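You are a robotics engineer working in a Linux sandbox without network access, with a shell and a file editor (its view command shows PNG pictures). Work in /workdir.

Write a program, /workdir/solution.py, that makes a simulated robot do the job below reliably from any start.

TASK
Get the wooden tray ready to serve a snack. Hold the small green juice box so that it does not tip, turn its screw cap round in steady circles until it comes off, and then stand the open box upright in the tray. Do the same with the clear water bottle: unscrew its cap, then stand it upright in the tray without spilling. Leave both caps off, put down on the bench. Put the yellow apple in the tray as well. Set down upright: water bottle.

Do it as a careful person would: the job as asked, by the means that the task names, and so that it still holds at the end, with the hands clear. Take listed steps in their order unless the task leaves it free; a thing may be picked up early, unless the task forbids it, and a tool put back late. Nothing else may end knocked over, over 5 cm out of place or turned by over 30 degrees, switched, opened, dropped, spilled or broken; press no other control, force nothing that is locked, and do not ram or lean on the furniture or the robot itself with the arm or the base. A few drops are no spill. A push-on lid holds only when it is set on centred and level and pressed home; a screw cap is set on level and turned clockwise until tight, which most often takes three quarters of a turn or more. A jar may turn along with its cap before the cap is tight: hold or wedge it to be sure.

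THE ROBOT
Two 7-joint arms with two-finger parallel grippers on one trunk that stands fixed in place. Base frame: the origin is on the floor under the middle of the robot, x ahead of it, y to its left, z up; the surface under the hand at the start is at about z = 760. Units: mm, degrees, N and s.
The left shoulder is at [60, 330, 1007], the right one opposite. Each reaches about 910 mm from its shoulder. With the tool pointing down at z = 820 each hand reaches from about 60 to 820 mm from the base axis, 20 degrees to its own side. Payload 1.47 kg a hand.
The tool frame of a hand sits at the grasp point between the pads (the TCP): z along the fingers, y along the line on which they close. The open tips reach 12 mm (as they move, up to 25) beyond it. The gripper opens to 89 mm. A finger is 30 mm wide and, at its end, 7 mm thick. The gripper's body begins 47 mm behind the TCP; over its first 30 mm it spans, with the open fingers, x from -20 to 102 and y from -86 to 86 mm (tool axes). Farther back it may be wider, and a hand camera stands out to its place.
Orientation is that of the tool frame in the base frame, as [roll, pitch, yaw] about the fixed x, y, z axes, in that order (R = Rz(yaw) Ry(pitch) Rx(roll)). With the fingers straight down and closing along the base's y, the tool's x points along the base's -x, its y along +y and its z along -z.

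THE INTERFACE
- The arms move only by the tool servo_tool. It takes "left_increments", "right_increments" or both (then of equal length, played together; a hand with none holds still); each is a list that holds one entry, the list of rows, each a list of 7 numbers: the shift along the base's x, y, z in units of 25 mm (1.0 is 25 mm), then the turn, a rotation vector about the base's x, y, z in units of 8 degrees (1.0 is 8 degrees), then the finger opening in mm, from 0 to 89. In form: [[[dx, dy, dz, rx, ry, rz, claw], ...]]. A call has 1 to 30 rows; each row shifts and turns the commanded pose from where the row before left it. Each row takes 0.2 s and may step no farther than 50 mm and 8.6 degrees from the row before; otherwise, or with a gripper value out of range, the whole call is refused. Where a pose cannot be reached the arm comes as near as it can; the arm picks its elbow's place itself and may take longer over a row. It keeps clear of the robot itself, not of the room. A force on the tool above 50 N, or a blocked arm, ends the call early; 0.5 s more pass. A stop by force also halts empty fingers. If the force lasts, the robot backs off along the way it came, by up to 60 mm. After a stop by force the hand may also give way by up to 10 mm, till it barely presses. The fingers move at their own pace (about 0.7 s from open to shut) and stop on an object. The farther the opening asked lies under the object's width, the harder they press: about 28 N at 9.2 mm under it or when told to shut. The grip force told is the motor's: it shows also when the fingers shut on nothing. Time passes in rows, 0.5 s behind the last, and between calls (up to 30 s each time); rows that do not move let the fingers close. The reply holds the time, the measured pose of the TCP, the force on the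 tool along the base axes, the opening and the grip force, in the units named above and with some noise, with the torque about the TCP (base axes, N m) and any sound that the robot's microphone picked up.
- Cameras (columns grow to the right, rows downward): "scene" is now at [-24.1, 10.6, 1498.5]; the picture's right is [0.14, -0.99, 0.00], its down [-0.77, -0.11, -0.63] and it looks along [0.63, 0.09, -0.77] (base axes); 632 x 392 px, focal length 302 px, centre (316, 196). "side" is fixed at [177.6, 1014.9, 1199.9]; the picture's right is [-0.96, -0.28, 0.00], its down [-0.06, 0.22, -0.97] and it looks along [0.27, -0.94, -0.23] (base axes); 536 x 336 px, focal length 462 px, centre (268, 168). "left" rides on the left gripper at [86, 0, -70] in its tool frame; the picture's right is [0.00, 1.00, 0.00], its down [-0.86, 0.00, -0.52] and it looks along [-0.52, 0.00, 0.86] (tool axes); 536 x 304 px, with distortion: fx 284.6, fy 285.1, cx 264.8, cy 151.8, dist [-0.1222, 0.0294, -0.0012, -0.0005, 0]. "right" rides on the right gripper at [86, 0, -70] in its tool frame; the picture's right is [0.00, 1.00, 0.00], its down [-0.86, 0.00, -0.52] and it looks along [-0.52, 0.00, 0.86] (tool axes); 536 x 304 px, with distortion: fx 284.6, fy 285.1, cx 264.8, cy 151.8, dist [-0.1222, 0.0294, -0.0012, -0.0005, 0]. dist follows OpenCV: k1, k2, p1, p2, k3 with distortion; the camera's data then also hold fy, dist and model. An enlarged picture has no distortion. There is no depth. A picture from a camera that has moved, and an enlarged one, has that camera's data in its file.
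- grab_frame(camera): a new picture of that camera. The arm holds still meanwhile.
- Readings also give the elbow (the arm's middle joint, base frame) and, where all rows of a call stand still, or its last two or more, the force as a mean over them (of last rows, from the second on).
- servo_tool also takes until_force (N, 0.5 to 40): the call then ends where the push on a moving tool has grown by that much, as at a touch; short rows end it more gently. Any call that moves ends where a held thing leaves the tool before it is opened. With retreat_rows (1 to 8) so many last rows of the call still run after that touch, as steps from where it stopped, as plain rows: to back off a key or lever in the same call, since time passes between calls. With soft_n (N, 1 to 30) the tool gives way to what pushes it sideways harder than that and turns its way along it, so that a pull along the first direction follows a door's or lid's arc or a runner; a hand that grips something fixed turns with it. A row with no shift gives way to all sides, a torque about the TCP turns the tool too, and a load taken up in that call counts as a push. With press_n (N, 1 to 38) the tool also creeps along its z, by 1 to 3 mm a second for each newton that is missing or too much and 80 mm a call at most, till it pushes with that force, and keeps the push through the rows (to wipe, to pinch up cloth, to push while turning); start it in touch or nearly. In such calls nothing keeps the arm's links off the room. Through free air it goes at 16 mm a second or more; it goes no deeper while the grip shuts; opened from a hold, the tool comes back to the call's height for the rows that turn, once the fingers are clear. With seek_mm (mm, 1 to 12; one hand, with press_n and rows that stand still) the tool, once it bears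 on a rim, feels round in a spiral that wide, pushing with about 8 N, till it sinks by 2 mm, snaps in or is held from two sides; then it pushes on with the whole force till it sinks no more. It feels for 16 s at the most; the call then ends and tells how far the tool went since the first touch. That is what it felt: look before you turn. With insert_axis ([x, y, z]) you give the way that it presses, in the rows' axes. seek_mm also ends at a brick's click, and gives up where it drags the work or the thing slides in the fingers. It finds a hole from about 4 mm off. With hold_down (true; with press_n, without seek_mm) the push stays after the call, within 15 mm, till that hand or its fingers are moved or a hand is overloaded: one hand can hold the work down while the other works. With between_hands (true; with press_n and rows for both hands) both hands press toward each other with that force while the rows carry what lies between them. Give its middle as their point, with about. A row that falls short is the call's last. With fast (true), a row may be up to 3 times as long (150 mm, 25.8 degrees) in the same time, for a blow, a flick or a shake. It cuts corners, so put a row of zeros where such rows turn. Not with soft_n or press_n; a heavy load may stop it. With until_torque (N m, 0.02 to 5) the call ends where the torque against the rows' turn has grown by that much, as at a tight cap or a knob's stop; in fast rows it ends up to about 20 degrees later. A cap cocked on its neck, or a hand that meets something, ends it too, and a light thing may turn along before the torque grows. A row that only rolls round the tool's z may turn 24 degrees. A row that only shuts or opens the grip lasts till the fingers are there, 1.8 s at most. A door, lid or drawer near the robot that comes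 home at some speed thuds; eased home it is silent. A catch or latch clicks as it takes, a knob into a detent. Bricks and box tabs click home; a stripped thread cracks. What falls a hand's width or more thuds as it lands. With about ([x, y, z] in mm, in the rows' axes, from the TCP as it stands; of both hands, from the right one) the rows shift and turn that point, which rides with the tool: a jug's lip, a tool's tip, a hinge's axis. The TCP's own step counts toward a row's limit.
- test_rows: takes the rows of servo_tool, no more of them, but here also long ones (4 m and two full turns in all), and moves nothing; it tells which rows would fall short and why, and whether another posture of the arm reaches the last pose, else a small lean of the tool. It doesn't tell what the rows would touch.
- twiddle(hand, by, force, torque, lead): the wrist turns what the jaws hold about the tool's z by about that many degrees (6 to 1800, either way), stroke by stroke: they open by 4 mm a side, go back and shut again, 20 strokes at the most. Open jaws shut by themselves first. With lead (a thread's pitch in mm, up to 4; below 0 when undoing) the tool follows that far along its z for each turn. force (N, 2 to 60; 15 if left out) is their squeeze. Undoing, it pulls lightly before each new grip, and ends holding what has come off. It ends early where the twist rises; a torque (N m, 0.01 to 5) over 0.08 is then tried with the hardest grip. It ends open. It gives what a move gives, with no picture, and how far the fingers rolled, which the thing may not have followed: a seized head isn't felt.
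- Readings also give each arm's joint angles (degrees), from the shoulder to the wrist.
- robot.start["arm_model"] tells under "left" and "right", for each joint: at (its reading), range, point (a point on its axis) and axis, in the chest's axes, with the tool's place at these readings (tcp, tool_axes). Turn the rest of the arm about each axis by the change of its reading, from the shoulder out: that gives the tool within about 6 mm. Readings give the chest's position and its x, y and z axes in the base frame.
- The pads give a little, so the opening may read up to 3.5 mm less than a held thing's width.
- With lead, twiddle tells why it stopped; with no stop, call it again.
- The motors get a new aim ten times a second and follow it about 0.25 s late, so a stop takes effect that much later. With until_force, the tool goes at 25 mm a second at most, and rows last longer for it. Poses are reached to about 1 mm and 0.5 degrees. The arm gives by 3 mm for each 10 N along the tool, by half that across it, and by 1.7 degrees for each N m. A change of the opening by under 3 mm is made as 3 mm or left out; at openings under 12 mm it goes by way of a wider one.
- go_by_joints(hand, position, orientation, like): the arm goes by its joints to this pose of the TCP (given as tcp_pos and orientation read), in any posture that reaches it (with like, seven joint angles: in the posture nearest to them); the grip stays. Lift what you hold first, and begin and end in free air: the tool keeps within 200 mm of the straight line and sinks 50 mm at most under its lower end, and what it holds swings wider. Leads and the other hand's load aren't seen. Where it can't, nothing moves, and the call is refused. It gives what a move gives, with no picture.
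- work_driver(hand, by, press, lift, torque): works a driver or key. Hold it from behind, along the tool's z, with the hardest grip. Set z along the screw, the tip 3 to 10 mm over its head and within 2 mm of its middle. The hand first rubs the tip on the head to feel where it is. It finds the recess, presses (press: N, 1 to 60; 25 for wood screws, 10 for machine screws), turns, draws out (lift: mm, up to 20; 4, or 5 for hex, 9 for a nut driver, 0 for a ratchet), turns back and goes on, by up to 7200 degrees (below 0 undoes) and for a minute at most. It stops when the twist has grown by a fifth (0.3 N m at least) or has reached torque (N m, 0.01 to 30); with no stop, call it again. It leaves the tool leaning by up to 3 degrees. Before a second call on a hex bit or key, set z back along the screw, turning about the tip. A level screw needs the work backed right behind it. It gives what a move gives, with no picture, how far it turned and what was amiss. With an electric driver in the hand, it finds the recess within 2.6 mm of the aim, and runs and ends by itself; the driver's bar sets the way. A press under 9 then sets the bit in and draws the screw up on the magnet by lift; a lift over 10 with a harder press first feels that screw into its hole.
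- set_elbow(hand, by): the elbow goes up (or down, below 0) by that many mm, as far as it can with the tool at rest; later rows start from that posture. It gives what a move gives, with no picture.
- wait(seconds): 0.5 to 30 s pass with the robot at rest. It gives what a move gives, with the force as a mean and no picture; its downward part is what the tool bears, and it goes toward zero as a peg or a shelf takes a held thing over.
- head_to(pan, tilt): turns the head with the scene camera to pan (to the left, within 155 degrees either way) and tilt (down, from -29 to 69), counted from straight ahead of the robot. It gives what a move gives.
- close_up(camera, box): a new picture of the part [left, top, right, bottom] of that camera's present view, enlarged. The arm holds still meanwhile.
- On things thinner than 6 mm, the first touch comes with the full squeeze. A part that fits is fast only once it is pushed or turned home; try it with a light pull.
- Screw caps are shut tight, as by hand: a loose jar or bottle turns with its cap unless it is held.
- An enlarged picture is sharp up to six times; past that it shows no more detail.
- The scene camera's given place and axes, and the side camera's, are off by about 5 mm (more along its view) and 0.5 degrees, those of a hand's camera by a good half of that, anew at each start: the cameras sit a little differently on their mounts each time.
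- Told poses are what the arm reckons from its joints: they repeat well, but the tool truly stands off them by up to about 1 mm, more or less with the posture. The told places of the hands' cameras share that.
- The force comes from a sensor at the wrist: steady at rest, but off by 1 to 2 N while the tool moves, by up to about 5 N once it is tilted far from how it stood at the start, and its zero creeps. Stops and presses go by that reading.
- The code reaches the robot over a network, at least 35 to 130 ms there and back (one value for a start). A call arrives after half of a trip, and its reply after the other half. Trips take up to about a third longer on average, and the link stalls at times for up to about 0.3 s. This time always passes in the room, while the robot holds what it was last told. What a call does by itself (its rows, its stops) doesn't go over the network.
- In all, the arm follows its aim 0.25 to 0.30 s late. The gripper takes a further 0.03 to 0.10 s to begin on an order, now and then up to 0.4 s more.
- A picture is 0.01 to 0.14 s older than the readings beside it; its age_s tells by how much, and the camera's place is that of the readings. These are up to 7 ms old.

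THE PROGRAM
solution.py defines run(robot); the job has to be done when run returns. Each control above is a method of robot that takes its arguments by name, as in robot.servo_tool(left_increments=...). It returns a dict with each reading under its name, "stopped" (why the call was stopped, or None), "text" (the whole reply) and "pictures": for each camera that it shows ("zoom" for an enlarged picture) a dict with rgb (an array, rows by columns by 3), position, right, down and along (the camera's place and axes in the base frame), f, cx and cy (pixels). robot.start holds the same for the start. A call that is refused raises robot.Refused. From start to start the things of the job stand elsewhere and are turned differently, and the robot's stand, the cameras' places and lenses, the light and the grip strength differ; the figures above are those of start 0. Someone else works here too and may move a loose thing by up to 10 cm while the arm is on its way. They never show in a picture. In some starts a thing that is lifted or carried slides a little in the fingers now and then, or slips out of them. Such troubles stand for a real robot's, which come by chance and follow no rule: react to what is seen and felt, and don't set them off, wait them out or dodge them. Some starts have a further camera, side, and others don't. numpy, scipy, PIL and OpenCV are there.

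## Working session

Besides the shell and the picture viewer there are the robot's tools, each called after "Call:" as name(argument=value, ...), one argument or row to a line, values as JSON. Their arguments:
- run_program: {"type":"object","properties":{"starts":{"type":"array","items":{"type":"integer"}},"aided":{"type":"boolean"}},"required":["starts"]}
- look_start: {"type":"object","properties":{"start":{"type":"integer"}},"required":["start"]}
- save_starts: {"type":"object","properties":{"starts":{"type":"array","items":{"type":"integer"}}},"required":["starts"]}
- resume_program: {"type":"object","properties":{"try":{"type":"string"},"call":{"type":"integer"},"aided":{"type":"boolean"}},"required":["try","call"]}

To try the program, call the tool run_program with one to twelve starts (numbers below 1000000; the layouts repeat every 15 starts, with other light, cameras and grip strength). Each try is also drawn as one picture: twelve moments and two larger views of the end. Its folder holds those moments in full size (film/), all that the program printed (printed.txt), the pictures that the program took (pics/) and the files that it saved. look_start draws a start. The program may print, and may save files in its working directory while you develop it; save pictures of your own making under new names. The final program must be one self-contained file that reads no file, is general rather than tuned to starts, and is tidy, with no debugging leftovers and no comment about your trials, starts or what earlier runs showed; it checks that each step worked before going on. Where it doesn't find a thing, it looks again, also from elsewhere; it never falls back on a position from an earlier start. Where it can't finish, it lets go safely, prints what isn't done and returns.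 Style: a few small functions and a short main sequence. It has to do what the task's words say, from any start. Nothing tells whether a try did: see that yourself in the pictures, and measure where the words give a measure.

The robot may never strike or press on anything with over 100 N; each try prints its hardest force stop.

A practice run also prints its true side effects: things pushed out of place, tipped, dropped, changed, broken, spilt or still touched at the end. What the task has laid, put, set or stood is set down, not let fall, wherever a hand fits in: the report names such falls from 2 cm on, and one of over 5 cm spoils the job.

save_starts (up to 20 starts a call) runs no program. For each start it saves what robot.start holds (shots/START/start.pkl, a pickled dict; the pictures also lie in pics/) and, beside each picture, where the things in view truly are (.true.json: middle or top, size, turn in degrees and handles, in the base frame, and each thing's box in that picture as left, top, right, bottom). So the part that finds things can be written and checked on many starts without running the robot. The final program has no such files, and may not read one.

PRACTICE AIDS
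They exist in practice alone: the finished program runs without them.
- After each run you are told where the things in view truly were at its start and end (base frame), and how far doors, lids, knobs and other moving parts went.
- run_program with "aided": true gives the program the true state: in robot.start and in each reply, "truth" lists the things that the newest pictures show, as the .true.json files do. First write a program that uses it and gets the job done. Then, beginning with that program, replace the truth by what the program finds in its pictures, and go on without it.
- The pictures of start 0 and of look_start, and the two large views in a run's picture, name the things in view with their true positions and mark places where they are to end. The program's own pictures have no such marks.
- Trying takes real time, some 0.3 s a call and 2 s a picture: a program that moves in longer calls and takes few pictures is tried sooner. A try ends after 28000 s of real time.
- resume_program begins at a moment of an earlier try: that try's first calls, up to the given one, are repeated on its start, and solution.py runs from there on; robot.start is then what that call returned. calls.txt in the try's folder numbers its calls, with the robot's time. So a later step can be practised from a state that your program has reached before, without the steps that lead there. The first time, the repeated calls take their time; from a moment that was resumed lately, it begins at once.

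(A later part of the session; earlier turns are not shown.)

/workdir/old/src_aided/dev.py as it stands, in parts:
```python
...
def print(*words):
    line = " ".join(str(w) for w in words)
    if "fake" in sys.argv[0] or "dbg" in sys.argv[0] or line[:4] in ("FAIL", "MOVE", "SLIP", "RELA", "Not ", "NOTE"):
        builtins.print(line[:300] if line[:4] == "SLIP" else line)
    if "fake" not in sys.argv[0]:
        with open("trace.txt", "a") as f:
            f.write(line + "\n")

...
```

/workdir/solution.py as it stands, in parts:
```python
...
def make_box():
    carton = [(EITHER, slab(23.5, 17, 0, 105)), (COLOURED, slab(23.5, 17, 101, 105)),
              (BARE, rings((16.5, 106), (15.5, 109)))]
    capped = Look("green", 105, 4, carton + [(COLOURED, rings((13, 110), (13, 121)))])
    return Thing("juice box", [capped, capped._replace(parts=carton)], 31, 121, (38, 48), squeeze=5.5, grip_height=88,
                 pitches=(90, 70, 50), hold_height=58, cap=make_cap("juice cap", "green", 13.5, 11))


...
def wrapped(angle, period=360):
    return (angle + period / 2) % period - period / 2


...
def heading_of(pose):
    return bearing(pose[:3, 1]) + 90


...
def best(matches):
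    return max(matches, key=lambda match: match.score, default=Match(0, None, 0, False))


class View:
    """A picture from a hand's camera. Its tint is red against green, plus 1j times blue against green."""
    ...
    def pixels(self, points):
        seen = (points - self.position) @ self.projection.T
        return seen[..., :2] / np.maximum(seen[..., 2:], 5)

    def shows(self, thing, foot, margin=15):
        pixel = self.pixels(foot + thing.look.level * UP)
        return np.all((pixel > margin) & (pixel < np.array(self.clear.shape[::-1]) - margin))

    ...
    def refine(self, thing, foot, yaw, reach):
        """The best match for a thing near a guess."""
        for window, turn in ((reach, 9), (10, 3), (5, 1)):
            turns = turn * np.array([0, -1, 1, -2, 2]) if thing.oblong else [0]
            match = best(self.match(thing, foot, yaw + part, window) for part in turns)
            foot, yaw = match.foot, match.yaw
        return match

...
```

View /workdir/view/regrip69.png

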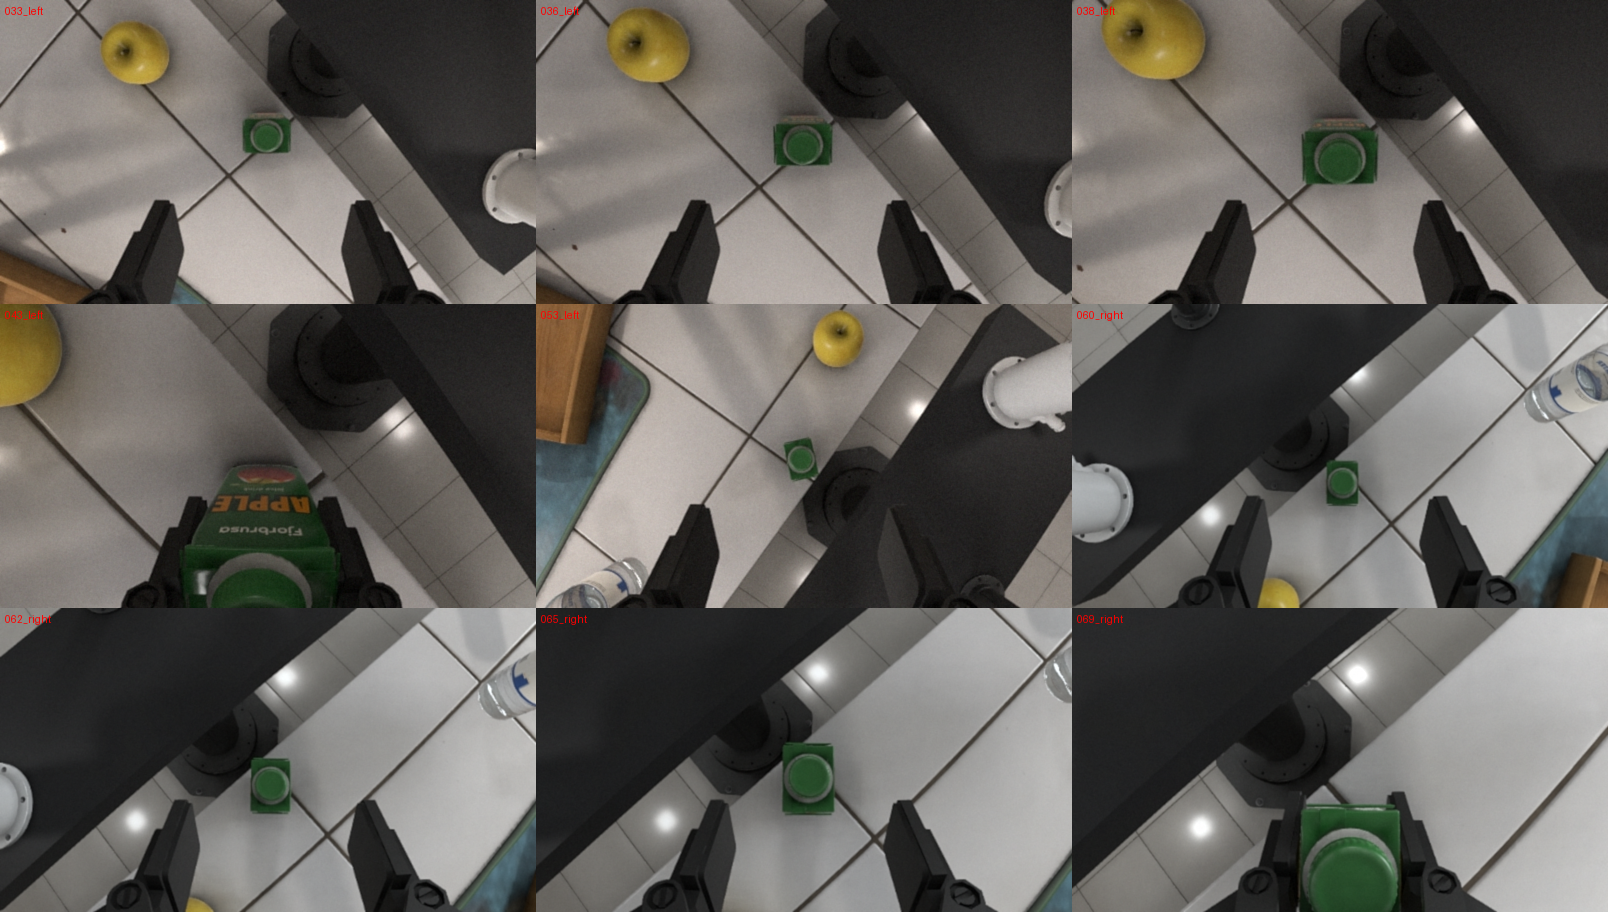

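```bash
cd /workdir && cat runs/016_start69/pics/043_left.json; sed -n '18,108p;415,486p;860,893p' solution.py
```

```text
{"position": [266.2, -60.9, 942.4], "right": [-0.7466, 0.6653, 0.0022], "down": [0.6528, 0.7319, 0.1955], "along": [0.1284, 0.1474, -0.9807], "f": 284.6, "cx": 264.8, "cy": 151.8, "fy": 285.1, "dist": [-0.1222, 0.0294, -0.0012, -0.0005, 0], "model": "radial", "age_s": 0.038}UP = np.array([0.0, 0.0, 1.0])
RANDOM = np.random.default_rng(1)


class Failed(Exception):
    """A step did not work."""


# ---------------------------------------------------------------- the things

COLOURED, EITHER, BARE = 1, 2, 3


class Look(NamedTuple):
    """How a thing shows: convex parts, the lowest first, that have its colour, may have it, or are bare of it."""
    colour: str
    level: float
    halo: float
    parts: list


@dataclass(eq=False)
class Thing:
    """What is known of a thing: its shape, how to grip it and, once it has been seen, where it stands."""
    name: str
    looks: list
    radius: float
    height: float
    widths: tuple
    squeeze: float = 7.0
    grip_height: float = 26.0
    pitches: tuple = (90,)
    hold_height: float = None
    cap: "Thing" = None
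    foot: np.ndarray = None
    yaw: float = 0.0
    is_open: bool = False

    @property
    def look(self):
        """A container has two looks, capped and open."""
        return self.looks[self.is_open]

    @property
    def oblong(self):
        return len(self.widths) > 1

    @property
    def opening(self):
        return min(max(self.widths) + 22, 89)


def rings(*profile):
    return np.array([direction(angle) * radius + UP * z for radius, z in profile for angle in range(0, 360, 10)])


def slab(x, y, *heights):
    return np.array(list(product((-x, x), (-y, y), heights)), float)


def make_cap(name, colour, radius, height):
    look = Look(colour, height, 4, [(COLOURED, rings((radius, 0), (radius, height)))])
    return Thing(name, [look], radius, height, (2 * radius,))


def make_box():
    carton = [(EITHER, slab(23.5, 17, 0, 105)), (COLOURED, slab(23.5, 17, 101, 105)),
              (BARE, rings((16.5, 106), (15.5, 109)))]
    capped = Look("green", 105, 4, carton + [(COLOURED, rings((13, 110), (13, 121)))])
    return Thing("juice box", [capped, capped._replace(parts=carton)], 31, 121, (38, 48), squeeze=5.5, grip_height=88,
                 pitches=(90, 70, 50), hold_height=58, cap=make_cap("juice cap", "green", 13.5, 11))


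def make_bottle():
    capped = Look("blue", 208, 4, [(COLOURED, rings((16, 198), (16, 216)))])
    collar = Look("blue lines", 200, 4, [(COLOURED, rings((16, 198), (16, 202))), (BARE, rings((14, 202)))])
    return Thing("water bottle", [capped, collar], 32, 216, (64,), squeeze=10.5, grip_height=112,
                 pitches=(8,), hold_height=112, cap=make_cap("bottle cap", "blue", 16, 13))


def make_apple():
    look = Look("yellow", 36, 6, [(COLOURED, rings((20, 3), (32, 17), (37, 36), (35, 52), (20, 64)))])
    return Thing("apple", [look], 38, 66, (75,), squeeze=6, grip_height=35, pitches=(90, 70, 50))


def make_tray():
    look = Look("wood", 48, 14, [(COLOURED, slab(*TRAY_HALF - 1, 0, 48)), (EITHER, slab(*TRAY_HALF - 30, 30))])
    return Thing("tray", [look], 244, 66, tuple(2 * TRAY_HALF))


# ---------------------------------------------------------------- poses
class View:
    """A picture from a hand's camera. Its tint is red against green, plus 1j times blue against green."""

    def __init__(self, picture):
        self.position, self.focal, self.layers = np.array(picture["position"]), picture["f"], {}
        lens = np.array([[self.focal, 0, picture["cx"]], [0, picture.get("fy", self.focal), picture["cy"]], [0, 0, 1]])
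        self.projection = lens @ [picture["right"], picture["down"], picture["along"]]
        rgb = cv2.undistort(picture["rgb"], lens, np.array(picture.get("dist", np.zeros(5))))
        red, green, blue = cv2.split(cv2.GaussianBlur(rgb.astype(np.float32), (0, 0), 0.6) + 4)
        self.tint = np.log(red / green) + 1j * np.log(blue / green)
        for spread in (0.16, 0.07):
            grey = self.tint[(np.abs(self.tint) < spread) & (green > 60) & (green < 245)]
            if len(grey):
                self.tint -= np.median(grey.real) + 1j * np.median(grey.imag)
        fingers = ((green < 75) & (np.abs(self.tint) < 0.15)).astype(np.float32)
        self.clear = 1 - cv2.morphologyEx(fingers, cv2.MORPH_OPEN, np.ones((9, 9)))

    def pixels(self, points):
        seen = (points - self.position) @ self.projection.T
        return seen[..., :2] / np.maximum(seen[..., 2:], 5)

    def shows(self, thing, foot, margin=15):
        pixel = self.pixels(foot + thing.look.level * UP)
        return np.all((pixel > margin) & (pixel < np.array(self.clear.shape[::-1]) - margin))

    def likeness(self, colour, scale):
        """How well each pixel has a colour, from 0 to 1; scale is in pixels a mm."""
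        if colour == "blue lines":
            blue, width = (self.tint.imag - 0.4 * self.tint.real).astype(np.float32), int(min(9 * scale, 60)) | 1
            lines = cv2.morphologyEx(blue, cv2.MORPH_TOPHAT, np.ones((width, width)))
            return np.clip(np.minimum(lines, blue + 0.08) / 0.16, 0, 1) * self.clear
        if colour not in self.layers:
            hue, stray, least, full = COLOURS[colour]
            off = np.abs(wrapped(np.angle(self.tint, deg=True) - hue))
            depth = np.clip((np.abs(self.tint) - least) / (full - least), 0, 1)
            self.layers[colour] = (np.clip(2 - off / stray, 0, 1) * depth * self.clear).astype(np.float32)
        return self.layers[colour]

    def stencils(self, look, foot, yaw, halo):
        """Masks of where a look has its colour and of the halo around that, and their corner in the picture."""
        outlines = [self.pixels(points @ spin(yaw).T + foot).clip(-300, 850) for _, points in look.parts]
        corner = np.vstack(outlines).min(0).astype(int) - halo - 1
        canvas = np.zeros((np.vstack(outlines).max(0).astype(int) + halo + 2 - corner)[::-1], np.uint8)
        for (paint, _), outline in zip(look.parts, outlines):
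            cv2.fillConvexPoly(canvas, cv2.convexHull((16 * (outline - corner)).astype(np.int32)), paint, shift=4)
        inside = (canvas == COLOURED).astype(np.float32)
        around = cv2.dilate(inside, cv2.getStructuringElement(cv2.MORPH_ELLIPSE, (2 * halo + 1, 2 * halo + 1)))
        return inside, around * (canvas != COLOURED) * (canvas != EITHER), corner

    def match(self, thing, foot, yaw, reach):
        """Slide a thing's look over the picture by up to reach, to where it has the most colour against its halo."""
        look, middle = thing.look, foot + thing.look.level * UP
        scale = self.focal / np.linalg.norm(middle - self.position)
        pad = int(min(reach * scale, 150)) + 1
        *masks, corner = self.stencils(look, foot, yaw, int(look.halo * scale) + 2)
        cut, size = np.c_[np.eye(2), pad - corner], (masks[0].shape[1] + 2 * pad, masks[0].shape[0] + 2 * pad)
        tinted, clear = (cv2.warpAffine(layer, cut, size) for layer in (self.likeness(look.colour, scale), self.clear))
        inside, around = (cv2.matchTemplate(tinted, mask, cv2.TM_CCORR)
                          / np.maximum(cv2.matchTemplate(clear, mask, cv2.TM_CCORR), share * mask.sum() + 1)
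                          for mask, share in zip(masks, (0.75, 0.4)))
        _, score, _, peak = cv2.minMaxLoc(inside - around)
        ray = np.linalg.solve(self.projection, [*self.pixels(middle) + peak - pad, 1])
        found = self.position + ray * (middle[2] - self.position[2]) / min(ray[2], -1e-3)
        return Match(score, np.array([found[0], found[1], foot[2]]), yaw, thing.is_open)

    def refine(self, thing, foot, yaw, reach):
        """The best match for a thing near a guess."""
        for window, turn in ((reach, 9), (10, 3), (5, 1)):
            turns = turn * np.array([0, -1, 1, -2, 2]) if thing.oblong else [0]
            match = best(self.match(thing, foot, yaw + part, window) for part in turns)
            foot, yaw = match.foot, match.yaw
        return match
        thing.foot = view.confirm(thing).foot
    return arm


def in_hand(thing, grip, pose):
    """A thing as it stands once the tool that gripped it has come to this pose."""
    foot = placed(pose @ np.linalg.inv(grip), thing.foot[None])[0]
    return replace(thing, foot=foot, yaw=thing.yaw + heading_of(pose) - heading_of(grip))


def carry(robot, thing, plans):
    """Take a held thing along the best plan, watching how it sits in the fingers, and set it down."""
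    if not plans:
        raise Failed(f"there is no way to carry the {thing.name}")
    arm, (grip, lifted, bend, over, end, *_) = plans[0].arm, plans[0].route
    arm.way_back, sag = [grip, *arm.way_back], 0.0
    for pose, speed in ((moved(grip, up=20), 25), (lifted, 50), (bend, 100), (over, 100)):
        robot.move(arm, [moved(pose, up=sag)], speed)
        sag = robot.view(arm).sag(in_hand(thing, grip, arm.pose))
        if not arm.holds(thing) or (sag > 20 and pose is not over):
            raise Failed(f"the {thing.name} has slipped")
        arm.way_back.insert(0, arm.pose)
    landed = in_hand(thing, grip, end)
    if tray_depth(landed.foot, robot.tray) > 0:
        check_tray(robot, robot.other(arm))
    robot.lower(arm, end)
    if arm.pose[2, 3] > end[2, 3] + sag + 22:
        raise Failed(f"the {thing.name} has come down on something")
    thing.foot, thing.yaw = landed.foot, landed.yaw
    robot.release(arm)
    robot.view(arm).confirm(thing)
    robot.withdraw(arm)
```

```bash
cd /workdir && sed -n '10,17p;903,921p' solution.py; python - <<'E'
import json, numpy as np, solution as S
from PIL import Image
def load(k):
    d=json.load(open(f'runs/016_start69/pics/{k}.json')); d['rgb']=np.array(Image.open(f'runs/016_start69/pics/{k}.png').convert('RGB')); return d
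d=load('043_left')
r,dn,al=[np.array(d[k]) for k in('right','down','along')]
Rc=np.array([[0,1,0],[-.856,0,-.517],[-.517,0,.856]])
R=np.c_[r,dn,al]@Rc
tcp=np.array(d['position'])-R@[86,0,-70]
pose=np.eye(4); pose[:3,:3]=R; pose[:3,3]=tcp
print('tcp',tcp.round(1),'heading',S.heading_of(pose))
box=S.make_box(); box.foot=np.array([*tcp[:2],S.BENCH]); 
v0=S.View(load('038_left'))
m=S.best(v0.refine(box,box.foot,y,25) for y in range(0,180,30)); print('before',m)
box.yaw=m.yaw+S.wrapped(S.heading_of(pose)-m.yaw,90)
v=S.View(d); print('shows',v.shows(box,box.foot), v.pixels(box.foot+105*S.UP))
m=v.refine(box,box.foot,box.yaw,25); print('gripped',m,np.linalg.norm(m.foot-box.foot),'fair',S.FAIR_MATCH)
E
```

```text
import numpy as np
from scipy.spatial.transform import Rotation

BENCH = 760.0
TRAY_FLOOR = BENCH + 12
TRAY_RIM = BENCH + 66
TRAY_HALF = np.array([200.0, 140.0])
FREE_AIR = BENCH + 295
        transport(robot, thing, plans, places)
        survey(robot, thing)


def hold(robot, thing):
    """Grip a container from the side, first moving it into the open if it is hemmed in; gives that arm."""
    def plan_here():
        return plan_hold(robot, thing, [(thing.foot, heading, 0) for heading in headings_for(thing)])

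    plans = plan_here()
    if not plans or plans[0].score < 25 + 5 * robot.setbacks:
        stands = [(spot, heading, np.linalg.norm(spot - thing.foot) / 30)
                  for spot, _ in bench_spots(robot, thing, 80) for heading in range(-135, 136, 30)]
        good = [(*stands[plan.index][:2], -plan.score) for plan in plan_hold(robot, thing, stands)]
        rearrange(robot, thing, [(spot, wrapped(heading - headings_for(thing)), cost) for spot, heading, cost in good])
        plans = plan_here()
    return take(robot, thing, plans)


tcp [304.  -18.1 847.3] heading 228.2955653920372
before Match(score=0.8895184993743896, foot=array([304.83605315, -15.30238144, 760.        ]), yaw=np.int64(138), is_open=False)
shows True [264.9399029  285.64332669]
gripped Match(score=0.3153603672981262, foot=array([308.17212026, -17.64536472, 760.        ]), yaw=np.float64(124.29556539203719), is_open=False) 4.165140697688784 fair 0.36
```

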